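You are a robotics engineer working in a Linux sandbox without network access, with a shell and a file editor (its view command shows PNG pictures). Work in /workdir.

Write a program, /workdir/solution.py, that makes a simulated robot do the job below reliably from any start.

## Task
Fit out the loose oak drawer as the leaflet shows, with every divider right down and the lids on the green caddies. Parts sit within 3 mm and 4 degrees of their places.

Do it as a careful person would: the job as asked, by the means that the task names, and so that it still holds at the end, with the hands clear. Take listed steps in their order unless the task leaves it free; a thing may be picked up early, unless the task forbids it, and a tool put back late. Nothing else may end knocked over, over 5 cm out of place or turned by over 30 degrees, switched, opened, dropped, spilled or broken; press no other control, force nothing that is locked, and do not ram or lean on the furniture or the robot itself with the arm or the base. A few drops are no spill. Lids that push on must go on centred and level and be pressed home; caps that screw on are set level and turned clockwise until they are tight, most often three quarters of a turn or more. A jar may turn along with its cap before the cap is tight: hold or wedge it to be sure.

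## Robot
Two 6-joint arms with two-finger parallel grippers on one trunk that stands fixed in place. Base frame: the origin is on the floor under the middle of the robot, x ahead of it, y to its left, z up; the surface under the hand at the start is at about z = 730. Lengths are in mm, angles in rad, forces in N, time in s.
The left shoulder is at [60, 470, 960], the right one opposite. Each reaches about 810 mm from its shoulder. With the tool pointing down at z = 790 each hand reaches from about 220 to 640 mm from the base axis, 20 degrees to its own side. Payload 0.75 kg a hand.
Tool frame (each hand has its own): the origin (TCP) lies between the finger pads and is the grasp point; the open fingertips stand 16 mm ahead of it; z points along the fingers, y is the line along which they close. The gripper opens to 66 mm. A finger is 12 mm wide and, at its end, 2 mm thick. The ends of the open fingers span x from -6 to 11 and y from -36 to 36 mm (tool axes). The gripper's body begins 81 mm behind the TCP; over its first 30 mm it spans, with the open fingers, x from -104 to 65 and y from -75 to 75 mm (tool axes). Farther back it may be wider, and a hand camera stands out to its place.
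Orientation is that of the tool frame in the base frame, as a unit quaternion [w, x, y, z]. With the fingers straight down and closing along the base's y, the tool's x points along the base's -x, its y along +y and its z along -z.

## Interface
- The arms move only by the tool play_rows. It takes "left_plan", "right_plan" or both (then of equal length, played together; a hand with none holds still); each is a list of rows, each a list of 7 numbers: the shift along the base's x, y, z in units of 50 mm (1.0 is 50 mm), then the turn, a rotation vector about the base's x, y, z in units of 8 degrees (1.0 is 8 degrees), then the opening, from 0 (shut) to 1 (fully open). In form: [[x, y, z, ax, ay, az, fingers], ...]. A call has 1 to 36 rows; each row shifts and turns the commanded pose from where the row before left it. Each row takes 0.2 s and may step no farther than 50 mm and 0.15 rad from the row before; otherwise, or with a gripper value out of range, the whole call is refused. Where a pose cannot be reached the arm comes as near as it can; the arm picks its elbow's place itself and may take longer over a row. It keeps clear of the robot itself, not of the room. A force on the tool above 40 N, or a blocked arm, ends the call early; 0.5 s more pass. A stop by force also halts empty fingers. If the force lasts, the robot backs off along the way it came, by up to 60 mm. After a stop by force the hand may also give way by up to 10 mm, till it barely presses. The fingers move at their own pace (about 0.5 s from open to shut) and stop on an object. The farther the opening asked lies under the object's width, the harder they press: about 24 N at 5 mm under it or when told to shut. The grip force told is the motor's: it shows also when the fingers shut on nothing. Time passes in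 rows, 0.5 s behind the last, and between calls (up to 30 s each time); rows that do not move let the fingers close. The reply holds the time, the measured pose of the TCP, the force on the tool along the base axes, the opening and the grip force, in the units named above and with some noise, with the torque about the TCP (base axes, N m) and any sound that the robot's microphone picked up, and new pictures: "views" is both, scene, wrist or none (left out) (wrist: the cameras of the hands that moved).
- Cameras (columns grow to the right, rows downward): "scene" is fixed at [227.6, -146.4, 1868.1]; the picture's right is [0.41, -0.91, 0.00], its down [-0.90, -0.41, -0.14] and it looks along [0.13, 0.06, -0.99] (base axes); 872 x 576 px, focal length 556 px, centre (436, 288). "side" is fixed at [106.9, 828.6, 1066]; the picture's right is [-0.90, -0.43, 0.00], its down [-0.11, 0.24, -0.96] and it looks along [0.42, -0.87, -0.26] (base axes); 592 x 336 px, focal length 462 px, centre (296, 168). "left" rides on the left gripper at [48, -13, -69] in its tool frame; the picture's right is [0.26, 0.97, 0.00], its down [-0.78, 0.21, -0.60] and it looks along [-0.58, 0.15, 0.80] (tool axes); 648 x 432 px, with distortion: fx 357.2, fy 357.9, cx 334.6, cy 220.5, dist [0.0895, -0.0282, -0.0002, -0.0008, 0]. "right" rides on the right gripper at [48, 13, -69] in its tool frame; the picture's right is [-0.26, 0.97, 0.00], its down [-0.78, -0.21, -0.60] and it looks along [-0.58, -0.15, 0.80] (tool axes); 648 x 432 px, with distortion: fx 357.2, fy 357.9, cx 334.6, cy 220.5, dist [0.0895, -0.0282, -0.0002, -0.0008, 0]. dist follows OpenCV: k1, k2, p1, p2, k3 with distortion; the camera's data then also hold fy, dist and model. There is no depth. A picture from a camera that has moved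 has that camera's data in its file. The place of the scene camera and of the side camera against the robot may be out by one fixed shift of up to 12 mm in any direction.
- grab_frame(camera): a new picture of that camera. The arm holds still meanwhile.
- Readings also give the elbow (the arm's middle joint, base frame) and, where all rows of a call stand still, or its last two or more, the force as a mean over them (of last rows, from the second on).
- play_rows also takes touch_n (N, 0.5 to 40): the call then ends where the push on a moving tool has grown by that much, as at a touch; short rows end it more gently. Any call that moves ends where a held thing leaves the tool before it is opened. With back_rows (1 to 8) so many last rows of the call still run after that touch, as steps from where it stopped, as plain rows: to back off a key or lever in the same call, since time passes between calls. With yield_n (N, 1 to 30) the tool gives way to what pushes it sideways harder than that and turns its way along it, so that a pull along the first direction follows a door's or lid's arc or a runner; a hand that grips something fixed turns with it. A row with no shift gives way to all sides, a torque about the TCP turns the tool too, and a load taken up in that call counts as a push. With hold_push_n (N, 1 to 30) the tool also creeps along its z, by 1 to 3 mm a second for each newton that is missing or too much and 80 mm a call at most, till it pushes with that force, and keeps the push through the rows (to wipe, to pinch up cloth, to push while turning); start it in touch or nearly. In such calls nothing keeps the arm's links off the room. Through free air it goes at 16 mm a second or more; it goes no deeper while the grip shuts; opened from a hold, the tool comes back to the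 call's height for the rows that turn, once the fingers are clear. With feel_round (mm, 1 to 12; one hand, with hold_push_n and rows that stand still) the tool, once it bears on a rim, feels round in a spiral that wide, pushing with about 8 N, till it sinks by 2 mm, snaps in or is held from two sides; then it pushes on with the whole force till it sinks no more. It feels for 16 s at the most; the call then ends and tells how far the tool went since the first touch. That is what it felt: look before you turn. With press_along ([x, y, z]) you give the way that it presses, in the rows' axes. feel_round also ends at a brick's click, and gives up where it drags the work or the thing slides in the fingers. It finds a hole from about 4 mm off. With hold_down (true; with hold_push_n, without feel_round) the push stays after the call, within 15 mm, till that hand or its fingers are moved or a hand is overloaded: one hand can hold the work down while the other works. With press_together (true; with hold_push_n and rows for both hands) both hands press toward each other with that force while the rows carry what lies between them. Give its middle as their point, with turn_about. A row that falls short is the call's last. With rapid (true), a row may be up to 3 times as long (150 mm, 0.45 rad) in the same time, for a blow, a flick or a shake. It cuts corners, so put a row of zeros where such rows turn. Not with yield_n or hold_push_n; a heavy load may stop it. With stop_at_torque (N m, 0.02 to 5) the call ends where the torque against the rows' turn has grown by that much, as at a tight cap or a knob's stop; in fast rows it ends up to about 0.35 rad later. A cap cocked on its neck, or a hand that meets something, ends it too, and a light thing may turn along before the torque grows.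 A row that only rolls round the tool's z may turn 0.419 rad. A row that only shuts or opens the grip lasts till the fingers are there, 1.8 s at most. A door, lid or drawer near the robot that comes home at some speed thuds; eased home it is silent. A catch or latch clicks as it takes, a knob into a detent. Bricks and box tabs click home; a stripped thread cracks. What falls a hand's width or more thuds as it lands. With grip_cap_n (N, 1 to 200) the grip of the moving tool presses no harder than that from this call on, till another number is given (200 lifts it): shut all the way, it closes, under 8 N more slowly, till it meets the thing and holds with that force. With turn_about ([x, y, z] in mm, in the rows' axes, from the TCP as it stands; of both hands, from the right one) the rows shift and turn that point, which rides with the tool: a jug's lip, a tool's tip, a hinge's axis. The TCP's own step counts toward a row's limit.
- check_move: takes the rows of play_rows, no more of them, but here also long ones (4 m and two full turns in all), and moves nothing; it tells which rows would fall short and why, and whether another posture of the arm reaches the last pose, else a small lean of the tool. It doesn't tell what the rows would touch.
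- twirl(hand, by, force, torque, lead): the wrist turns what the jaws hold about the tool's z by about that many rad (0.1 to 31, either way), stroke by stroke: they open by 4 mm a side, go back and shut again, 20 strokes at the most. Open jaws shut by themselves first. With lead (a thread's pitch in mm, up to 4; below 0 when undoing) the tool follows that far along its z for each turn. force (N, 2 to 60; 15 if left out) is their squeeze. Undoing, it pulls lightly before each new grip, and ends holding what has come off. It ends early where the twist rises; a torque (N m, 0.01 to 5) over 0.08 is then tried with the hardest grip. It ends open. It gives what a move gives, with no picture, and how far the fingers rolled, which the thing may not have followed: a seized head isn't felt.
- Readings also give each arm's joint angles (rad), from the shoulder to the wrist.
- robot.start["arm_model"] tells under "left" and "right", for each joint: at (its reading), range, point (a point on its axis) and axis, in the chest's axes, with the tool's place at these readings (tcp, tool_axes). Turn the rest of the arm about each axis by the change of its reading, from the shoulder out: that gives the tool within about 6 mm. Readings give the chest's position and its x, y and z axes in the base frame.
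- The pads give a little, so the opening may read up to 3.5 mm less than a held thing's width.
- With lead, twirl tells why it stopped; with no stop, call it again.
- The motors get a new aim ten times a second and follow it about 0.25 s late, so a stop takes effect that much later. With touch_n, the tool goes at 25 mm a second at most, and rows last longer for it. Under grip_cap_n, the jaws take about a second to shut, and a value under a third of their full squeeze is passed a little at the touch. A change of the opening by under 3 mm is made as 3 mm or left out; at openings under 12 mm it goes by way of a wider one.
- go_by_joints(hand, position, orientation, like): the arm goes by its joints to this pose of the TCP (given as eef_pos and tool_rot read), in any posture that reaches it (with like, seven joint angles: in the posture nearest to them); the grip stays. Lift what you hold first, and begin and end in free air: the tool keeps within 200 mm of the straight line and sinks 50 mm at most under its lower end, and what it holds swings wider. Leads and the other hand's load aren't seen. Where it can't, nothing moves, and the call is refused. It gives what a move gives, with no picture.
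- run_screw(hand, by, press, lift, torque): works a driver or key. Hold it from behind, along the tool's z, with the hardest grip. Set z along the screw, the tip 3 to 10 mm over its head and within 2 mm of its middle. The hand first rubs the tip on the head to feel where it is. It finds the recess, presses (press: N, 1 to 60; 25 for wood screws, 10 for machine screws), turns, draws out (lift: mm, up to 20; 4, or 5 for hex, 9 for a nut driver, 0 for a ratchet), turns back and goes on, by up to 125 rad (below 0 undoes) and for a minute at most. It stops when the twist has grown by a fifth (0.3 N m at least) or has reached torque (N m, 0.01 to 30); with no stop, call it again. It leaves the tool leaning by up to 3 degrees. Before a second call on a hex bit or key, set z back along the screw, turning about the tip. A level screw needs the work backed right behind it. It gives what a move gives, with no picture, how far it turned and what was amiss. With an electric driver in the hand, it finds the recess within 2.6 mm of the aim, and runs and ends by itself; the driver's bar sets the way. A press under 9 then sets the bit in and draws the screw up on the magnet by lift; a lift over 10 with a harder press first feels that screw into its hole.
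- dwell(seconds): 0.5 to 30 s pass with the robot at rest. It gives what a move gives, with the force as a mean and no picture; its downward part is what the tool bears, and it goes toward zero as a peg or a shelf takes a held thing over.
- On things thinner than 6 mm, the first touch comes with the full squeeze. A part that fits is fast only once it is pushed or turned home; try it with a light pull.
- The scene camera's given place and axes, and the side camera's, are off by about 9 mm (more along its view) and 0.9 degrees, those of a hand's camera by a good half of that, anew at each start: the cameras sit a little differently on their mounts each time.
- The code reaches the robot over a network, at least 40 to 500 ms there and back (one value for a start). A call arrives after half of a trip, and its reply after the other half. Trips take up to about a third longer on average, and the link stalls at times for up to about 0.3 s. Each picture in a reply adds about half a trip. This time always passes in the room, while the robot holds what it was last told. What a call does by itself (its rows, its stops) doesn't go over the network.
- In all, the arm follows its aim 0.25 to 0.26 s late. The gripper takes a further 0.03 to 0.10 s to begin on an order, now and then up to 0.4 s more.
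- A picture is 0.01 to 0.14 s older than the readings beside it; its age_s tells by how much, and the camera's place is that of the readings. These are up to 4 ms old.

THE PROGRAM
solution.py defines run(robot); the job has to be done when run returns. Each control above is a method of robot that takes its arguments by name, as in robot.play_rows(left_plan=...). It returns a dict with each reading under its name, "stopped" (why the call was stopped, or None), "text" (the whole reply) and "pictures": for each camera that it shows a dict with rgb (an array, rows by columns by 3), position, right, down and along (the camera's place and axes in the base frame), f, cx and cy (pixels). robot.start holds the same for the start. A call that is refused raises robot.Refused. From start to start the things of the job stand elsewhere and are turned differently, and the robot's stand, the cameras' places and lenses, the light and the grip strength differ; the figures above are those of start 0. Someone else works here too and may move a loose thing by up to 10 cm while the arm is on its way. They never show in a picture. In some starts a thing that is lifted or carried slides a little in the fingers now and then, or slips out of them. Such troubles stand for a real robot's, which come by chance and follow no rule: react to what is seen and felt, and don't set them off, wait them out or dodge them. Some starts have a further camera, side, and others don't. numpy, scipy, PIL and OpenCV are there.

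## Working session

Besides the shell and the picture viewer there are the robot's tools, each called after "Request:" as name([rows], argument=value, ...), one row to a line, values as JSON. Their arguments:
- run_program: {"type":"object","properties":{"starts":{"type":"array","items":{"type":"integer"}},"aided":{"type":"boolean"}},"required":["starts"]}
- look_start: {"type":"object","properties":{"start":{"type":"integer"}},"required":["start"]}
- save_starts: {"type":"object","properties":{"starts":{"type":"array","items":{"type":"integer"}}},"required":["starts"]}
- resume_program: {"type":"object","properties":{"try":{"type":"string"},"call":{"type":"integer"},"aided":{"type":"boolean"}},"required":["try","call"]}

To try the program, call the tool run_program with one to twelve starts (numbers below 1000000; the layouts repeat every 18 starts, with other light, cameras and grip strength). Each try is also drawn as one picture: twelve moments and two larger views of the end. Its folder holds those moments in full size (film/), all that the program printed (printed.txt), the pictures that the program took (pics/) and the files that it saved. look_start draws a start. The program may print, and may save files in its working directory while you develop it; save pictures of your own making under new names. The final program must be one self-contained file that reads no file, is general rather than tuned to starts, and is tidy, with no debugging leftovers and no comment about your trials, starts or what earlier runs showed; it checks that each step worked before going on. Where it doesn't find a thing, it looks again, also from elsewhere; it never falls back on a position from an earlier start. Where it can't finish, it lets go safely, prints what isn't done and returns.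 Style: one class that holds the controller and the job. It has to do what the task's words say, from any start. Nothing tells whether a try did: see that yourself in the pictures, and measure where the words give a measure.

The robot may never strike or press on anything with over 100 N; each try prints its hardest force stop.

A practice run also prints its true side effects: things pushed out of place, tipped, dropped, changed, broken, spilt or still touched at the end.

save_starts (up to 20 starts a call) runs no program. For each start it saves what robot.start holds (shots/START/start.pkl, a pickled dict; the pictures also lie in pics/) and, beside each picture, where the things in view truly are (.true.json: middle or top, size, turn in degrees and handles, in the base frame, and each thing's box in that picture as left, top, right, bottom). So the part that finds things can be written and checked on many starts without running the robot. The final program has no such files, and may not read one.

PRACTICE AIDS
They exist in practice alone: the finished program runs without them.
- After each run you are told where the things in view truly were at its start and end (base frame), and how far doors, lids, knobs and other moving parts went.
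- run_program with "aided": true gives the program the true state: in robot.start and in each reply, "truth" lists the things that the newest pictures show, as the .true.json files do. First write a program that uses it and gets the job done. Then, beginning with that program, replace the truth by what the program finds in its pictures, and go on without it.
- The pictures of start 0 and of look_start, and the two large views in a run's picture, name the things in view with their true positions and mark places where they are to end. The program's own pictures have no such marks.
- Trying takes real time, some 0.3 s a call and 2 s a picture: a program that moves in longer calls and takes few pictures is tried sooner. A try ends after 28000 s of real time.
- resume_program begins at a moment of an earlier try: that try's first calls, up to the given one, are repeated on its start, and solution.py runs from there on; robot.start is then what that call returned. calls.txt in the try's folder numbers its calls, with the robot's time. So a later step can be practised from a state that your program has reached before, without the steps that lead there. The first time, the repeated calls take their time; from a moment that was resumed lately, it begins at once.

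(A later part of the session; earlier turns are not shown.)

```bash
cd /workdir; cat src/32_finding.py src/35_planning.py
```

```text
# ---------------------------------------------------------------- finding things anywhere

# How far the tone of each material's top and sides strays, in the units of `tone`.
TONE_SPREAD = np.array([[[0.5, 0.42, 0.8], [0.85, 0.8, 1.4]]] * 5 + [[[1.5, 2.6, 1.8]] * 2, [[2.0, 1.8, 2.6]] * 2])
HUNTING_ORDER = (*OAK_DIVIDERS, "long divider", "lid", "walnut caddy", "green caddy", "short divider")
EDGE_WIDTH = 20.0        # an edge counts as much as a strip of surface this wide


def sweep(view, thing, world, mm, degrees):
    """Slides and turns a big thing over a wide range to where the picture shows its edges."""
    for count, tolerance in ((12, mm / 14), (6, 3.0)):
        steps = np.linspace(-1, 1, 2 * count + 1)
        poses = np.array([pose([x * mm, y * mm, 0]) @ thing.pose @ turn(Z, angle * degrees)
                          for x, y, angle in block(steps, steps, steps[::2])])
        samples = edge_samples(view, thing, world, 25)
        thing.pose = poses[np.concatenate([edge_support(view, thing, samples, some, tolerance)
                                           for some in np.array_split(poses, 8)]).argmax()]
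        mm, degrees = mm / 8, degrees / 5


def make_evidence(view, world):
    """A coarser view that tells for each pixel how badly each material, as a top, slope or side, explains it."""
    shrink = 2 if view.dist.any() else 1
    image = cv2.resize(view.rgb.astype(np.float32), None, fx=1 / shrink, fy=1 / shrink, interpolation=cv2.INTER_AREA)
    coarse = Record(pose=view.pose, focal=view.focal / shrink, centre=(view.centre + 0.5) / shrink - 0.5, dist=view.dist,
                    image=image, gradients={}, free=view.free[::shrink, ::shrink])
    tones, costs = tone(image / view.gain), []
    for top, side, widths in zip(tone(TOP_COLOUR), tone(SIDE_COLOUR), TONE_SPREAD):
        gaps = (tones - np.array([top, side])[:, None, None]) / widths[:, None, None]
        gaps[0, ..., 2] *= np.where(gaps[0, ..., 2] < 0, 0.6, 1)    # shadows fall on tops
        as_top, as_side = np.float32((gaps * gaps).sum(3) / 2 + np.log(widths).sum(1)[:, None, None])
        costs += [as_top, np.minimum(as_top, as_side), as_side]
    coarse.costs = np.minimum(np.stack(costs, 2) - np.min(costs, axis=0)[..., None], 6)
    coarse.costs[..., [3 * OAK, 3 * PLY]] *= image.max(2, keepdims=True) < 249    # glare takes the hue from pale wood
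    coarse.rays = sight_lines(coarse, pixel_grid(coarse, 1))
    coarse.depth, coarse.surface = np.full(image.shape[:2], np.inf), np.full(image.shape[:2], 3 * UNKNOWN, np.uint8)
    explain(coarse, world)
    coarse.free = coarse.free & (coarse.surface < 3 * UNKNOWN)
    return coarse


def surface_kind(material, up):
    return (3 * material + (up < 0.95) + (up < 0.3)).astype(np.uint8)


def explain(evidence, things):
    """Adds things to what is known in a view. Their blurred outlines tell little about other things."""
    depth, material, up = (values.reshape(evidence.depth.shape)
                           for values in cast(things, evidence.pose[:3, 3], evidence.rays))
    evidence.surface = np.where(depth < evidence.depth, surface_kind(material, up), evidence.surface)
    evidence.depth = np.minimum(depth, evidence.depth)
    known = np.take_along_axis(evidence.costs, evidence.surface[..., None], 2)[..., 0]
    evidence.outline = cv2.morphologyEx(evidence.surface, cv2.MORPH_GRADIENT, np.ones((3, 3), np.uint8)) > 0
    evidence.known = np.minimum(known, np.where(evidence.outline, 1, 3))


def surface_samples(shape, random, count=200):
    """Random points on a part, with their normals, their materials, and whether they lie over a hollow."""
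    sizes = shape.solids[:, 1] - shape.solids[:, 0]
    areas = (sizes.prod(1, keepdims=True) / sizes).ravel()
    solid, axis = np.divmod(np.searchsorted(areas.cumsum(), (np.arange(count) + 0.5) * areas.sum() / count), 3)
    share, sides = (np.arange(count)[:, None] // 2 * [0.8192, 0.6710, 0.5497] + random.random(3)) % 1, np.arange(count) % 2
    share[np.arange(count), axis] = sides
    points, normals = shape.solids[solid, 0] + share * sizes[solid], np.eye(3)[axis] * (2 * sides - 1)[:, None]

    def inside(boxes, depth):
        return (np.abs((points - depth * normals)[:, None] - boxes.mean(1)) <= np.ptp(boxes, axis=1) / 2).all(2)

    bare, under = ~inside(shape.solids, -0.1).any(1), inside(shape.boxes, 0.1)
    materials = shape.materials[under.argmax(1)][bare]
    return Record(points=points[bare], normals=normals[bare], hollow=~under.any(1)[bare],
                  materials=np.where(materials == UNKNOWN, shape.materials[0], materials), area=2 * areas.sum() / count)


def outline_samples(shape, count=110):
    """Points on a part's edges, with their directions and the faces of its main box that they lie on."""
    spans = shape.edges[:, 1] - shape.edges[:, 0]
    ends = np.linalg.norm(spans, axis=1).cumsum()
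    marks = (np.arange(count) + 0.5) * ends[-1] / count
    which = np.searchsorted(ends, marks)
    points = shape.edges[which, 1] - unit(spans[which]) * (ends[which] - marks)[:, None]
    faces = np.isclose(points, shape.solids[0, 1]) * 1.0 - np.isclose(points, shape.solids[0, 0])
    return Record(points=points, along=unit(spans[which]), faces=faces, length=ends[-1] / count)


def spots_in(evidence, points):
    """The pixels of points, and whether nothing known hides them."""
    pixels = project(evidence, points)
    distance = np.linalg.norm(points - evidence.pose[:3, 3], axis=-1)
    return pixels, lookup(evidence.free, pixels) & (distance < lookup(evidence.depth, pixels) + 3)


def support_for(evidences, surface, outline, poses, tolerance):
    """For each pose of a part: by how much it would explain the pictures better, and how much of it they show."""
    support, shown = np.zeros((2, len(poses)))
    for evidence in evidences:
        some = np.flatnonzero(lookup(evidence.near, project(evidence, poses[:, :3, 3])))
        axes = poses[some, :3, :3]
        eyes = (evidence.pose[:3, 3] - poses[some, None, :3, 3]) @ axes
        pixels, clear = spots_in(evidence, place(poses[some], surface.points))
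        weight = np.maximum((unit(eyes - surface.points) * surface.normals).sum(2), 0) * surface.area * clear
        kinds = surface_kind(surface.materials, axes[:, 2] @ surface.normals.T * ~surface.hollow)
        column, row = np.moveaxis(np.rint(pixels).astype(int) * clear[..., None], 2, 0)
        support[some] += (weight * np.maximum(evidence.known[row, column] - evidence.costs[row, column, kinds], -3)).sum(1)
        shown[some] += weight.sum(1)

        pixels, clear = spots_in(evidence, place(poses[some], outline.points))
        tangent = unit(project(evidence, place(poses[some], outline.points + outline.along)) - pixels)[..., None]
        slope = lookup(gradients(evidence, tolerance / 2), pixels)
        strength = np.maximum(np.linalg.norm(slope[:, :, 0] * tangent[:, :, 1] - slope[:, :, 1] * tangent[:, :, 0], axis=2)
                              - 1.5 * np.linalg.norm((slope * tangent).sum(2), axis=2), 0)
        clear &= ((eyes - outline.points) * outline.faces > 0).any(2)
        worth = np.minimum(strength / (strength + 18) - 0.25, np.where(lookup(evidence.outline, pixels), 0, 1))
        support[some] += EDGE_WIDTH * outline.length * (clear * worth).sum(1)
    return support, shown


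def ground_of(world, board):
    """A function that gives the height of the known things at points, a little inside their outlines."""
    origin, eye = board.pose[:2, 3] - [260, 660], board.pose[:3, 3] + 1e6 * Z
    spots = block(origin[0] + 2.5 * np.arange(290), origin[1] + 2.5 * np.arange(540), [BOARD_TOP])
    world = [thing for thing in world if thing.shape.materials[0] != UNKNOWN]
    heights = (eye[2] - cast(world, eye, unit(spots - eye))[0] * unit(eye - spots)[:, 2]).reshape(290, 540).T
    heights = cv2.erode(np.maximum(heights, 0).astype(np.float32), np.ones((3, 3), np.uint8))
    return lambda points: lookup(heights, (points[..., :2] - origin) / 2.5)


def hunt(shape, evidences, ground, seats, random):
    """The part, in a seat or resting anywhere, that best explains what nothing known explains; None without a sign."""
    def rest(poses):
        points = place(poses, shape.outline)
        poses[:, 2, 3] += (ground(points) - points[..., 2]).max(1)
        return poses

    surface, outline, sizes = surface_samples(shape, random), outline_samples(shape), np.ptp(shape.solids[0], axis=0) / 2
    levers, clues = np.sqrt(sizes @ sizes - sizes ** 2), []
    for evidence in evidences:
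        odd = (evidence.known - evidence.costs[..., 3 * shape.materials[0]] > 1.5) & evidence.free
        evidence.near = cv2.distanceTransform(np.uint8(~odd), cv2.DIST_L1, 3) < 150
        rays = evidence.rays[odd.ravel()]
        clues.append(np.c_[evidence.pose[:3, 3] + rays * evidence.depth[odd][:, None], rays])
    clues = np.concatenate(clues)
    clues = clues[(np.abs(ground(clues) - clues[:, 2]) < 60) & (clues[:, 5] < -0.2)]
    if len(clues) < 10:
        return None
    count = 6000
    spots, rays = np.split(random.choice(clues, count), 2, axis=1)
    angles = np.c_[random.uniform(0, 360, count), random.choice([0, 90, 180], count, p=[0.6, 0.3, 0.1])]
    tilts = random.normal(size=(count, 3)) * np.minimum(22 / levers, 0.5) * (random.random((count, 1)) < 0.3)
    poses = np.tile(np.eye(4), (count, 1, 1))
    poses[:, :3, :3] = (Rotation.from_euler("ZX", angles, degrees=True) * Rotation.from_rotvec(tilts)).as_matrix()
    on_top = (poses[:, 2, :3] @ surface.normals.T > 0.5) * ~surface.hollow * random.random((count, len(surface.points)))
    arms = (poses[:, :3, :3] @ surface.points[on_top.argmax(1), :, None])[..., 0]
    poses[:, :3, 3] = spots - arms
    heights = rest(poses)[:, 2, 3] + arms[:, 2]
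    poses[:, :3, 3] = spots + rays * ((heights - spots[:, 2]) / rays[:, 2])[:, None] - arms
    count = 700
    for tolerance, kept in ((6, 100), (5, 70), (4, 50), (3, 30), (2.5, 20), (2, 10), (1.5, 5), (1.5, 3), (1.5, 1)):
        support, shown = support_for(evidences, surface, outline, rest(poses), tolerance)
        tilted, overturned = np.abs(poses[:, 2, :3]).max(1) < 0.99999, poses[:, 2, 2] < 0.7
        order = np.argsort(-support * (1 - 0.1 * tilted - 0.15 * overturned * (len(shape.symmetries) == 4)))[:kept]
        poses = np.resize(poses[order], (count, 4, 4))
        steps = random.normal(size=(count, 7)) * np.exp(-4 * random.random((count, 7))) * 8 * tolerance
        steps[:kept] = 0
        tilts = steps[:, 3:6] / levers * (random.random((count, 1)) < 0.3)
        poses[:, :3, 3] += (poses[:, :3, :3] @ (steps[:, :3] * np.sqrt(sizes / sizes.max()))[..., None])[..., 0]
        poses[:, :3, :3] = (Rotation.from_rotvec(np.outer(steps[:, 6] / levers.max(), Z)).as_matrix() @ poses[:, :3, :3]
                            @ Rotation.from_rotvec(tilts).as_matrix())
    poses = np.array([poses[0]] + seats)
    support, shown = support_for(evidences, surface, outline, poses, 1.5)
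    found = make_thing(shape, poses[support.argmax()])
    found.support, found.shown = support.max(), shown[support.argmax()]
    return found


def notch_support(views, world, where, notch):
    """By how much the pictures show a gap in a divider here, and not the same wood as on both sides of it."""
    x, z = notch
    points = np.r_[block([x], (-2, 0, 2), [2 * z]), block([x], (-4, 4), z * np.array([0.5, 0.9, 1.3, 1.7]))]
    normals = np.where(np.abs(points[:, 1:2]) == 4, np.sign(points) * Y, np.sign(z) * Z) @ where[:3, :3].T
    points, support = place(where, np.r_[points, points - 7.3 * X, points + 7.3 * X]), 0.0
    for view in views:
        rays, pixels = points - view.pose[:3, 3], project(view, points)
        distance = np.linalg.norm(rays, axis=1)
        shown = lookup(view.free, pixels) & (cast(world, view.pose[:3, 3], unit(rays))[0] > distance - 1)
        weight = shown.reshape(3, -1).all(0) * np.maximum(-(unit(rays[:len(normals)]) * normals).sum(1) - 0.15, 0)
        middle, *sides = np.log(lookup(view.image, pixels) + 12).reshape(3, -1, 3)
        contrast = np.abs(sides - middle).max(2).min(0)
        support += weight @ ((contrast - 0.07) / (contrast + 0.07)) * min(view.focal[0] / distance[0], 1.5)
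    return support


def tell_notches(views, part, world):
    """Gives a divider the kind and the way round whose notches the pictures bear out; returns by what margin."""
    results, others = [], [thing for thing in world if thing is not part]
    for kind, flip in itertools.product(OAK_DIVIDERS if part.kind in OAK_DIVIDERS else [part.kind],
                                        (np.eye(4), turn(X, 180), turn(Z, 180), turn(Y, 180))):
        if flip[0, 0] > 0 or len(SHAPES[kind].symmetries) == 1:
            support = sum(notch_support(views, others, part.pose @ flip, notch) for notch in NOTCHES[kind])
            results.append((support, kind, part.pose @ flip))
    results.sort(key=lambda result: -result[0])
    support, part.kind, part.pose = results[0]
    part.shape = SHAPES[part.kind]
    return support - results[1][0]


# ---------------------------------------------------------------- grasps and routes

HAND_OVER_COST, SLIDE_COST, WALL_COST = 2.5, 2.5, 0.3
NEAREST_DRAWER = 385.0   # any nearer to the trunk, and no hand could take the drawer by its wall


def grasps_on(shape):
    """The ways to pinch a part: the tool's pose in the part's frame, the width between the pads and a cost."""
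    is_divider, is_lid = shape.kind.endswith("divider"), shape.kind == "lid"
    holds = [(shape.solids[0], np.eye(4), 18 if is_divider else 12, 4.0 * is_lid)]
    if shape.kind == "short divider":
        holds += [(shape.solids[0], np.eye(4), 12, 0.5), (shape.solids[0], np.eye(4), 8, 3)]
    if is_lid:
        holds += [(shape.solids[-1], turn(Z, angle), 13, angle / 150) for angle in (0, 45)]
    if shape.kind.endswith("caddy"):
        holds += [(corners((-27, 27, 22, 27, -29, 29)), turn(Z, angle), 18, WALL_COST) for angle in (0, 90, 180, 270)]
    grasps, itself = [], [obstacle(shape.boxes, np.eye(4))]
    for (box, twist, depth, base_cost), (across, down, along), sign in itertools.product(
            holds, itertools.permutations(np.eye(3)), (-1, 1)):
        width, height, length = (box[1] - box[0]) @ np.c_[across, down, along]
        from_top = not is_divider and (box != shape.solids[0]).any()
        if width > (20 if from_top else 56) or (sign * down[2] >= 0 and (from_top or is_lid and width < 20)):
            continue
        room = int(length / 2 - 14) if length > 60 else 0
        if depth < 18 and is_divider and width > 10:
            continue
        depth = min(depth, height + 3 if is_lid and height < 6 else height - 1.5)
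        for shift, lean, side in itertools.product(np.linspace(-room, room, 1 + 4 * (room > 0) + 2 * (room // 55)),
                                                   (0, -12, 12, -24, 24, -34, 34, -45, 45), (-1, 1)):
            sine, cosine = np.sin(np.radians(lean)), np.cos(np.radians(lean))
            approach = sign * down * cosine + along * sine
            pad = box.mean(0) + along * shift + sign * down * (depth - height / 2 - 4 * cosine - 5 * abs(sine))
            axes = np.c_[np.cross(side * across, approach), side * across, approach]
            tool = twist @ pose(pad - (TIP - 4) * approach - 2 * axes[:, 0], axes)
            patch = pad + block((-6, 0, 6), (-1, 1), [0]) @ [along, across * (width / 2 - 1), down]
            on_wood = ((patch[:, None] >= shape.boxes[:, 0]) & (patch[:, None] <= shape.boxes[:, 1])).all(2).any(1)
            if (on_wood.all() or not is_divider) and clearance(place(tool, PALM_POINTS), itself) > 7 and (
                    clearance(place(tool, hand_points(width + 2)), itself) > 0.5 or is_lid and twist[0, 1]):
                cost = base_cost + (shift / 90) ** 2 + (lean / 40) ** 2 + 1.5 * (is_divider and width > 10)
                grasps.append(Record(pose=tool, width=width, depth=depth, cost=cost,
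                                     plain=lean in (0, -34, 34) and cost < 3.2 and depth > 11.5 + is_divider))
    return grasps


def stance_cost(arm, tool, opening, obstacles):
    """What it costs to have the hand there, coming from behind it or from above."""
    cost = strain(arm, tool)
    if cost == np.inf or tool[2, 2] > -0.6 or strain(arm, pose(20 * Z) @ tool) == np.inf:
        return np.inf
    room = clearance(place(tool, hand_points(opening)), obstacles, 6)
    if room < 0.8:
        return np.inf
    behind = np.r_[place(tool, PALM_POINTS), place(tool @ pose(-30 * Z), hand_points(opening))]
    room_behind = clearance(behind, obstacles, 15)
    return np.inf if room_behind < 4 else cost + (1 - room / 6) ** 2 + 2 * (1 - room_behind / 15) ** 2


def askew(part, grasp, roll, yaw):
    """A grasp on a divider's faces with the hand turned off them, so that the closing fingers right the part.
    Gives the tool's pose in the part's frame and the room that the part takes between the pads."""
    mouth = pose((TIP - grasp.depth) * Z)
    tool = grasp.pose @ mouth @ turn(X, roll) @ turn(Z, yaw) @ inverse(mouth)
    points = place(inverse(tool), part.shape.skin)
    across = points[(np.abs(points[:, 0] - 2) < 7 + 0.45 * (TIP - points[:, 2])) & (points[:, 2] < TIP + 2), 1]
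    return tool @ pose(Y * (across.min() + across.max()) / 2), np.ptp(across)


def ways_to_pick(arms, part, grasps, obstacles, rough=False):
    """For each hand and grasp that can take the part: the cost, the tool's pose on the part and the opening."""
    ways = {}
    for arm, (index, grasp) in itertools.product(arms.values(), enumerate(grasps)):
        nominal = part.pose @ grasp.pose
        if nominal[2, 2] > -0.2 or np.linalg.norm(span(arm, nominal)) > LONGEST + 140 * rough:
            continue
        skews = itertools.product((0, -14, 14, -26, 26, -36, 36, -45, 45), (0, -20, 20, -40, 40))
        best = Record(cost=np.inf)
        for roll, yaw in skews if rough and grasp.width < 10 else [(0, 0)]:
            extra = grasp.cost / 2 + bool(roll or yaw) * (1.5 + (roll / 25) ** 2 + (yaw / 25) ** 2)
            if extra > best.cost or np.linalg.norm(span(arm, nominal @ turn(X, roll) @ turn(Z, yaw))) > LONGEST + 10:
                continue
            tool, width = askew(part, grasp, roll, yaw) if roll or yaw else (grasp.pose, grasp.width)
            for spare, risk in ((22, 0), (9, 0.7)):
                opening = min(width + spare, FULL_OPENING)
                cost = stance_cost(arm, part.pose @ tool, opening, obstacles) + extra + risk
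                if cost < best.cost:
                    best = ways[arm.hand, index] = Record(cost=cost, tool=tool, opening=opening)
    return ways


def ways_to_put(arms, grasps, targets, obstacles):
    """For each hand and grasp that can bring the part to one of the target poses: the cost and that target."""
    ways = {}
    for arm, (index, grasp), target in itertools.product(arms.values(), enumerate(grasps), targets):
        cost = stance_cost(arm, target.pose @ grasp.pose, grasp.width + 8, obstacles) + grasp.cost
        if cost < ways.get((arm.hand, index), Record(cost=np.inf)).cost:
            ways[arm.hand, index] = Record(cost=cost, target=target)
    return ways


def fit_together(given, taken):
    """Whether two hands have room to hold a part by these two grasps at once."""
    if given.pose[:3, 2] @ taken.pose[:3, 2] > 0.75 and np.linalg.norm(given.pose[:3, 3] - taken.pose[:3, 3]) < 70:
        return False
    return clearance(place(taken.pose, hand_points(taken.width + 16)), [hand_obstacle(given.pose, given.width + 16)], 9) == 9


def meeting(giver, given, taker, taken):
    """The pose in which a part can pass from one grasp to another, or None."""
    wrists = {arm.hand: place(grasp, -HAND * Z) for arm, grasp in ((giver, given), (taker, taken))}
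    left = unit(wrists["left"] - wrists["right"])
    up = -given[:3, 2] - taken[:3, 2] + 0.05 * given[:3, 0]
    up = unit(up - left * (left @ up))
    level = inverse(pose((given[:3, 3] + taken[:3, 3]) / 2, np.c_[np.cross(left, up), left, up]))
    best, least = None, np.inf
    for ahead, yaw, pitch in itertools.product((330, 390), (0, -25, 25), (0, -25)):
        where = pose([ahead, 0, BOARD_TOP + 215]) @ turn(Z, yaw) @ turn(Y, pitch) @ level
        cost = (abs(yaw) + abs(pitch)) / 100
        for (arm, grasp), back in itertools.product(((giver, given), (taker, taken)), (0, 55)):
            cost += strain(arm, where @ grasp @ pose(-back * Z)) if cost < least else 0
        if cost < least:
            best, least = where, cost
    return best


def find_route(arms, grasps, starts, ends):
    """The cheapest series of holds (hand, grasp) that leads from a start to an end by hand-overs, and its cost."""
    def rest(hold):
        return ends[hold].cost if hold in ends else HAND_OVER_COST + cheapest[hold[0]]

    cheapest = {hand: min([way.cost + HAND_OVER_COST * (hold[0] == hand) for hold, way in ends.items()] + [np.inf])
                for hand in arms}
    queue = sorted((way.cost + rest(hold), way.cost, (hold,)) for hold, way in starts.items())
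    reached, tries = set(), 0
    while queue and ends and tries < 8000:
        total, cost, route = heapq.heappop(queue)
        hand, index = route[-1]
        if route[-1] in reached:
            continue
        if len(route) > 1:
            tries += 1
            giver, given, taken = arms[route[-2][0]], grasps[route[-2][1]], grasps[index]
            if not fit_together(given, taken) or meeting(giver, given.pose, arms[hand], taken.pose) is None:
                continue
        if route[-1] in ends:
            return route, total
        reached.add(route[-1])
        for hold in itertools.product([OTHER[hand]], range(len(grasps))):
            if hold in ends or grasps[hold[1]].plain and len(route) < 3:
                onward = cost + HAND_OVER_COST + (0 if hold in ends else grasps[hold[1]].cost / 2)
                heapq.heappush(queue, (onward + rest(hold), onward, route + (hold,)))
    return None, np.inf
```

```bash
cd /workdir; sed -n 1,400p src/50_job.py
```

```text
# ---------------------------------------------------------------- the controller and the job

ATTEMPTS = 25


class Trouble(Exception):
    """A step did not go as planned; the things have to be looked for anew."""


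class DrawerFitter:
    """Moves the two arms, keeps a model of the bench from the pictures, and fits out the drawer."""

    def __init__(self, robot):
        self.robot, self.reply = robot, robot.start
        self.arms = {}
        for hand in SIDE:
            lens = make_view(robot.start["pictures"][hand])
            self.arms[hand] = make_arm(hand, self.reading(hand), inverse(self.reading(hand)) @ lens.pose)
            self.arms[hand].lens = lens
        self.scene = self.board = self.drawer = self.home = None    # home is where the drawer stood at first
        self.parts = []
        self.grasps = {kind: grasps_on(SHAPES[kind]) for kind in KIT}

    # ------------------------------------------------------------ moving

    def reading(self, hand):
        w, *xyz = self.reply[hand + "_tool_rot"]
        return pose(self.reply[hand + "_eef_pos"], Rotation.from_quat([*xyz, w]).as_matrix())

    def sense(self, reply):
        self.reply = reply
        for arm in self.arms.values():
            arm.joints = joints_for(arm.hand, self.reading(arm.hand))
            if arm.held:
                arm.held.pose = self.tool(arm) @ arm.grip

    def tool(self, arm):
        return tool_at(arm, arm.joints)

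    def width(self, arm):
        return self.reply[arm.hand + "_gripper_width"]

    def play(self, arm, rows):
        for first in range(0, len(rows), 36):
            plan = [[*map(float, row), arm.opening / FULL_OPENING] for row in rows[first:first + 36]]
            self.sense(self.robot.play_rows(**{arm.hand + "_plan": plan}))
            short = np.linalg.norm(offset(self.tool(arm), tool_at(arm, arm.goal))[:3]) > 15
            if self.reply["stopped"] or short and "out of reach" in self.reply["text"]:
                arm.goal, arm.aim = arm.joints, arm.joints + arm.sag
                arm.lag_doubt[:, 0, 0] += 0.01 ** 2
                raise Trouble(f"the {arm.hand} arm was stopped: {self.reply['stopped'] or 'out of reach'}")

    def drive(self, arm, path, pace=40.0, pushing=False, free=True):
        """Leads the joints through a list of readings, at so many mm a row, allowing for their friction.

        While `pushing`, the path goes on from the last goal, so that the push is kept. Where a `free` move ends
        tells more about the friction."""
        begin = arm.joints
        at = arm.goal if pushing else begin
        lag, legs, course = arm.aim - at, [], np.zeros(6)
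        for joints in path:
            moving = np.abs(joints - at) > 0.0008
            course = np.where(moving, np.sign(joints - at), course)
            needed = np.where(moving, arm.sag + arm.play * course, np.clip(lag, arm.sag - arm.play, arm.sag + arm.play))
            legs += [(at + needed, max(pace, 30))] * bool(np.abs(needed - lag).max() > 0.004) + [(joints + needed, pace)]
            at, lag = joints, needed
        commands = [links(arm.hand, arm.aim)[-1]]
        for aim, speed in legs:
            trace = [links(arm.hand, joints)[-1] for joints in np.linspace(arm.aim, aim, 5)]
            steps = np.array([offset(b, a) for a, b in zip(trace, trace[1:])])
            size = 4 * max(np.linalg.norm(steps[:, :3], axis=1).max(), 330 * np.linalg.norm(steps[:, 3:], axis=1).max())
            commands += [links(arm.hand, joints)[-1] for joints in np.linspace(arm.aim, aim, int(size / speed) + 2)[1:]]
            arm.aim = aim
        arm.goal = at
        self.play(arm, [offset(b, a) / np.repeat([50, np.radians(8)], 3) for a, b in zip(commands, commands[1:])])
        if free and not pushing:
            self.learn_lag(arm, course, arm.joints - begin)

    def learn_lag(self, arm, course, travelled):
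        """Updates each joint's sag and play from where a free move has ended."""
        arm.lag_doubt += np.diag([0.03, 0.003]) ** 2 * np.linalg.norm(travelled) + np.diag([5e-4, 2e-4]) ** 2
        for joint in np.flatnonzero(course):
            factors = np.array([1, course[joint]])
            surprise = (arm.aim - arm.joints - arm.sag - arm.play * course)[joint]
            if abs(travelled[joint]) > 0.001 or surprise * course[joint] > 0:
                doubt = arm.lag_doubt[joint]
                gain = doubt @ factors / (factors @ doubt @ factors + 0.002 ** 2)
                arm.sag[joint] += gain[0] * surprise
                arm.play[joint] = np.clip(arm.play[joint] + gain[1] * surprise, 0.001, 0.045)
                doubt -= np.outer(gain, factors @ doubt)

    def line(self, arm, start, end, pitch=25.0):
        """The readings along a straight move of the tool."""
        step = offset(end, start)
        count = int(max(np.linalg.norm(step[:3]), 200 * np.linalg.norm(step[3:])) / pitch) + 1
        return [readings_for(arm, moved(start, step * k / count)) for k in range(1, count + 1)]

    def move(self, arm, tool, pace=15.0, free=True):
        self.drive(arm, self.line(arm, self.tool(arm), tool), pace, free=free)

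    def settle(self, arm, tool, tolerance=1.0, lever=60.0, tries=4):
        """Moves to a pose until points `lever` mm from the tool are within the tolerance."""
        for _ in range(tries):
            error = offset(tool, self.tool(arm))
            if max(np.linalg.norm(error[:3]), lever * np.linalg.norm(error[3:])) < tolerance:
                return
            self.move(arm, tool)

    def fingers(self, arm, opening):
        arm.opening = min(opening, FULL_OPENING)
        self.play(arm, [np.zeros(6)] * 2)

    def trunk(self):
        return obstacle(TRUNK, pose(np.mean([arm.errors[6:9] for arm in self.arms.values()], axis=0)))

    def surroundings(self, *but):
        """The known things, except some."""
        fixed = [self.trunk(), make_thing(TABLE, self.board.pose), make_thing(BACKDROP, self.board.pose), self.board]
        return [thing for thing in fixed + [self.drawer] + self.parts if not any(thing is other for other in but)]

    def other_arm(self, arm):
        """The other arm as obstacles."""
        other = self.arms[OTHER[arm.hand]]
        tool = self.tool(other)
        return [hand_obstacle(tool, self.width(other)), obstacle(FOREARM_BOX[None], forearm_frame(other, tool))]

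    def body_points(self, arm, opening):
        points = hand_points(opening)
        return np.r_[points, place(arm.grip, arm.held.shape.outline)] if arm.held else points

    def way_to(self, arm, end, opening):
        """A path of readings to a pose, over the things and past the other arm, and how tight it is (0 to 1)."""
        start, points = self.tool(arm), self.body_points(arm, opening)
        obstacles = self.surroundings(arm.held) + self.other_arm(arm)
        ends = [(tool[:3, 3], clearance(place(tool, points), obstacles)) for tool in (start, end)]
        best, least = None, np.inf
        for aside, back, height in itertools.product((0, 110), (0, 80), (0, 110, 150, 200, 260, 340)):
            stops = [start, *[raised(tool @ pose(-back * Z), BOARD_TOP + height) for tool in (start, end)], end]
            first, last = (readings_for(arm, pose(-SIDE[arm.hand] * aside * Y) @ stop) for stop in stops[1:3])
            rise, fall = self.line(arm, *stops[:2]), [readings_for(arm, stops[2])] + self.line(arm, *stops[2:])
            path, tightness = rise + [first, last] + fall, 0
            for joints in [joints for a, b in zip(path, path[1:])
                           for joints in np.linspace(a, b, int(np.abs(b - a).max() / 0.06) + 2)[1:]]:
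                tool = tool_at(arm, joints)
                wanted = min(25, *[0.8 * room + 0.15 * np.linalg.norm(tool[:3, 3] - spot) for spot, room in ends])
                tightness = max(tightness, (wanted - clearance(place(tool, points), obstacles, wanted)) / (wanted + 2))
                if tightness >= least:
                    break
            if tightness < least:
                best, least = path, tightness
            if least < 0.1:
                break
        return best, least

    def travel(self, arm, tool, opening=None):
        """Takes the hand through free air to a pose; an idle other arm makes room for it."""
        opening = arm.opening if opening is None else opening
        widest, other = max(opening, self.width(arm)), self.arms[OTHER[arm.hand]]
        path, tightness = self.way_to(arm, tool, widest)
        room = clearance(place(tool, self.body_points(arm, widest)), self.other_arm(arm), 60)
        if (tightness > 0.3 or room < 60) and not other.held and not self.is_parked(other):
            self.park(other)
            path, tightness = self.way_to(arm, tool, widest)
        if tightness > 0.8:
            raise Trouble(f"the {arm.hand} hand has no clear way")
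        arm.opening = opening
        self.drive(arm, path, 32 if arm.held else 42)

    def parking(self, arm):
        return pose([230, -600 * SIDE[arm.hand], 1040]) @ turn(Z, -40 * SIDE[arm.hand]) @ DOWN

    def is_parked(self, arm):
        return np.linalg.norm(offset(self.tool(arm), self.parking(arm))[:3]) < 60

    def park(self, arm):
        """Takes an arm out to its side, where it hides nothing from the scene camera."""
        if self.is_parked(arm):
            return
        if self.board is None:
            above = raised(self.tool(arm), 1020)
            self.drive(arm, self.line(arm, self.tool(arm), above) + [readings_for(arm, self.parking(arm))])
        else:
            self.drive(arm, self.way_to(arm, self.parking(arm), max(arm.opening, self.width(arm)))[0])

    # ------------------------------------------------------------ looking

    def mask_arms(self, view, own=None):
        """Takes the robot's arms out of a view's free pixels."""
        for arm in self.arms.values():
            hulls = arm_hulls(arm, self.tool(arm), self.width(arm))
            cover(view, hulls[:2] if arm is own else hulls, 5 if arm.looks > 3 else 16)

    def hand_views(self, arms):
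        """New views of these arms' cameras, placed by what is known of the arms' errors."""
        plans = {arm.hand + "_plan": [[0.0] * 6 + [arm.opening / FULL_OPENING]] for arm in arms}
        self.sense(self.robot.play_rows(**plans, views="wrist"))
        views = []
        for arm in arms:
            view = make_view(self.reply["pictures"][arm.hand])
            view.arm, view.levers = arm, sensitivity(arm)
            view.pose = view.expected = camera_at(arm, self.tool(arm))
            view.doubt = view.levers @ arm.error_doubt @ view.levers.T + spread(0.7, 0.13)
            self.mask_arms(view, arm)
            views.append(view)
        return views

    def calibrate(self, view):
        """Corrects an arm's errors by where its camera has turned out to be."""
        arm = view.arm
        gain = arm.error_doubt @ view.levers.T @ np.linalg.inv(view.doubt)
        change = gain @ offset(view.pose, view.expected)
        arm.errors = arm.errors + change
        arm.error_doubt += np.diag((0.08 * change) ** 2) - gain @ (view.doubt - view.covariance) @ gain.T
        arm.error_doubt[:9, :9] += np.diag([0.0004] * 6 + [0.15] * 3) ** 2
        arm.looks += 1

    def look(self, arms, doubts=()):
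        """Takes pictures with hand cameras and fits the cameras, the drawer and the things in doubt to them."""
        views = self.hand_views(arms)
        world = self.surroundings()
        if not any(thing is self.drawer for thing, _ in doubts):
            doubts = [(self.drawer, resting(1.2, 0.35)), *doubts]
        things = [thing for thing, _ in doubts]
        before = [thing.pose for thing in things]
        unsure = max(np.degrees(np.sqrt(view.doubt[3:, 3:].trace())) for view in views)
        for view in views:
            if unsure > 1.5:
                aim(view, world)
            balance(view, world)
        fit(views, [self.board] + things, world, [*doubts, *((view, view.doubt) for view in views)],
            (16, 12, 9, 7) * bool(unsure > 0.6) + WIDE[1:], things if unsure < 0.6 else ())
        for view in views:
            if view.agree > 0.65 and view.seen > 60:
                self.calibrate(view)
        for thing, old in zip(things, before):
            if thing.agree < 0.5:
                thing.pose = old
        if self.drawer.agree < 0.4 and self.drawer.seen > 80 and unsure < 0.6:
            raise Trouble("the drawer is not where it was")
        self.drawer.pose = on_board(self.drawer.pose)
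        for part in things:
            if part is not self.drawer and part.seat is not None:
                part.seat = inverse(self.drawer.pose) @ part.pose
        self.carry_fitted()
        return views

    def carry_fitted(self):
        """Lets the parts in the drawer follow it."""
        for part in self.parts:
            if part.seat is not None:
                part.pose = self.drawer.pose @ part.seat

    def lens(self, arm):
        """The hand's camera as a view in tool axes, without the fingers and the picture's margin."""
        lens = Record(**{**vars(arm.lens), "pose": camera_at(arm, np.eye(4)), "free": arm.lens.free.copy()})
        cover(lens, arm_hulls(arm, np.eye(4), FULL_OPENING)[:2], 12)
        lens.free[:15] = lens.free[-15:] = lens.free[:, :15] = lens.free[:, -15:] = False
        return lens

    def viewpoints(self, arm, points, distances=(190, 250, 320), yaws=range(0, 360, 20), leans=(0, -17, 17),
                   room=25.0, also=()):
        """For each attitude of the hand, the pose from which its camera shows the points best: worth and pose."""
        lens, body = self.lens(arm), hand_points(FULL_OPENING)
        ahead = [lens.pose[:3, 3] + distance * sight_lines(lens, np.array([lens.centre[0], row]))
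                 for distance in distances for row in (95, 190)]
        obstacles = self.surroundings() + self.other_arm(arm) + list(also)
        solid, found = [thing for thing in obstacles if thing.shape is not BACKDROP], []
        for yaw, lean in itertools.product(yaws, leans):
            options = []
            for spot in ahead:
                tool = pose(points.mean(0)) @ turn(Z, yaw) @ DOWN @ turn(Y, lean) @ pose(-spot)
                if self.awkwardness(arm, tool) < 1 and clearance(place(tool, body), obstacles, room) == room:
                    rays = place(tool, lens.pose[:3, 3]) - points
                    length = np.linalg.norm(rays, axis=1)
                    worth = np.sqrt(np.clip(rays[:, 2] / length, 0, 0.7)) * 250 / (length + 80)
                    worth *= lookup(lens.free, project(lens, place(inverse(tool), points)))
                    worth *= cast(solid, points[0] + rays[0], -unit(rays))[0] > length - 3
                    options += [(worth.mean() - self.awkwardness(arm, tool), tool)] * bool(worth.any())
            found += sorted(options, key=lambda option: option[0])[-1:]
        return sorted(found, key=lambda option: -option[0])

    def awkwardness(self, arm, tool):
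        return 0.03 * strain(arm, tool) + 0.015 * np.abs(readings_for(arm, tool) - arm.joints).sum()

    def go_to_first(self, arm, options):
        """Takes the open hand to the first of these poses that it has a clear way to."""
        for _, tool in options[:6]:
            if self.way_to(arm, tool, FULL_OPENING)[1] < 0.3 or not self.arms[OTHER[arm.hand]].held:
                self.travel(arm, tool, FULL_OPENING)
                return True
        return False

    # ------------------------------------------------------------ finding the things

    def scene_view(self):
        """A new view of the fixed camera, with both arms out of its way."""
        for arm in self.arms.values():
            self.park(arm)
        view = make_view(self.robot.grab_frame(camera="scene")["pictures"]["scene"])
        view.pose = view.pose if self.scene is None else self.scene
        self.mask_arms(view)
        return view

    def find_bench(self, view):
        """Finds the board and the drawer. The board as the fixed camera sees it sets the frame for all else."""
        board = make_thing(SHAPES["board"], pose([480, 0, BOARD_TOP]))
        sweep(view, board, [board, make_thing(TABLE, board.pose)], 190, 10)
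        drawer = make_thing(SHAPES["drawer"], board.pose)
        world = [make_thing(TABLE, board.pose), make_thing(BACKDROP, board.pose), board, drawer]
        sweep(view, drawer, world, 130, 14)
        balance(view, world)
        fit([view], [board, drawer], world, [(view, spread(10, 1)), (board, resting(40, 3)), (drawer, resting(40, 3))], WIDE)
        if min(board.agree, drawer.agree) < 0.5:
            raise Trouble("the board and the drawer are not in sight")
        board.pose, drawer.pose, self.home = on_board(board.pose), on_board(drawer.pose), on_board(drawer.pose)
        self.scene, self.board, self.drawer = view.pose, board, drawer

    def review(self, view):
        """Follows the drawer in a view of the fixed camera, and doubts the loose parts that have left their places."""
        balance(view, self.surroundings())
        for mm, degrees in ((0, 0), (110, 25)):
            if mm:
                sweep(view, self.drawer, self.surroundings(*self.parts), mm, degrees)
                self.carry_fitted()
            fit([view], [self.drawer], self.surroundings(), [(self.drawer, resting(5, 2))], WIDE)
            self.drawer.pose = on_board(self.drawer.pose)
            self.carry_fitted()
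            if self.drawer.agree > 0.6:
                break
        else:
            raise Trouble("the drawer is not in sight")
        for part in self.parts:
            if part.seat is None:
                twin = make_thing(part.shape, part.pose)
                fit([view], [twin], self.surroundings(part) + [twin], [(twin, resting(3, 3))], WIDE[2:])
                shift = np.abs(corner_shifts(part.shape, twin.pose, part.pose)).max()
                part.sure &= twin.seen < 6 or twin.agree > 0.55 and shift < 3.5

    def take_bearings(self):
        """Has each hand look at the bench from several sides, which tells the errors of its arm; gives the views."""
        views = []
        for arm in self.arms.values():
            side = -SIDE[arm.hand]
            for along, yaw, lean in ((110, -20, 0), (290, 50, 0), (60, -90, 10), (200, -30, -25), (370, 0, 25),
                                     (150, -140, 0), (380, -60, -10)):
                points = place(self.board.pose, block((-120, 0, 120), side * (along + np.array([-90, 0, 90])), [45]))
                if self.go_to_first(arm, self.viewpoints(arm, points, (280, 360), side * (yaw + np.array([-20, 0, 20])),
                                                         [lean], 70 if arm.looks < 2 else 40)):
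                    views += self.look([arm])
            self.park(arm)
        return views

    def missing(self):
        return KIT - Counter(part.kind for part in self.parts)

    def recognise(self, views):
        """Seeks all parts that are not known for sure in these views."""
        self.parts = [part for part in self.parts if part.sure]
        if not self.missing():
            return
        random, world, found = np.random.default_rng(len(views)), self.surroundings(), []
        evidences = [make_evidence(view, world) for view in views]
        for kind in sorted(self.missing().elements(), key=HUNTING_ORDER.index):
            seats = [self.drawer.pose @ seat for wanted, seat in self.open_seats() if wanted == kind]
            part = hunt(SHAPES[kind], evidences, ground_of(world + found, self.board), seats, random)
            if part and part.support > max(0.5 * part.shown, 1500):
                found.append(part)
                for evidence in evidences:
                    explain(evidence, [part])
        fit(views, [self.board, self.drawer] + self.parts + found, world + found,
            [(view, spread(0.7, 0.13)) for view in views[1:]] + [(part, spread(2.5, 4)) for part in found],
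            WIDE[1:], spacing=8)
        for part in found:
            part.margin = tell_notches(views, part, world + found) if part.kind in NOTCHES else np.inf
        for part in sorted(found, key=lambda part: -part.margin):
            part.sure = (len(views) > 1 and part.kind in self.missing()
                         and part.agree > 0.65 and part.seen > 70 and part.margin > 2.5)
            in_drawer = inverse(self.drawer.pose) @ part.pose
            part.seat = in_drawer if (np.abs(in_drawer[:2, 3]) < [138, 160]).all() else None
            self.parts.append(part)

    def examine(self, part, views):
        """Looks at a part from near by, at its face and from elsewhere than in these views; gives the new view."""
        points, options = place(part.pose, block(*part.shape.solids[0].T)), []
        eyes = np.array([view.pose[:3, 3] for view in views] + [1e4 * Z])
        for arm in self.arms.values():
            for worth, tool in self.viewpoints(arm, points, leans=(0, -17, -34, -50, 17)):
                eye = camera_at(arm, tool)[:3, 3]
                worth *= min(np.linalg.norm(eyes - eye, axis=1).min() / 150, 1)
                options.append((worth * (0.4 + abs(unit(eye - part.pose[:3, 3]) @ part.pose[:3, 1])), arm, tool))
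        if not options:
            return []
        _, arm, tool = max(options, key=lambda option: option[0])
        self.travel(arm, tool, FULL_OPENING)
        return self.look([arm])

    def survey(self):
        """Seeks all things that are not known for sure: with the fixed camera, then with those of the hands."""
```

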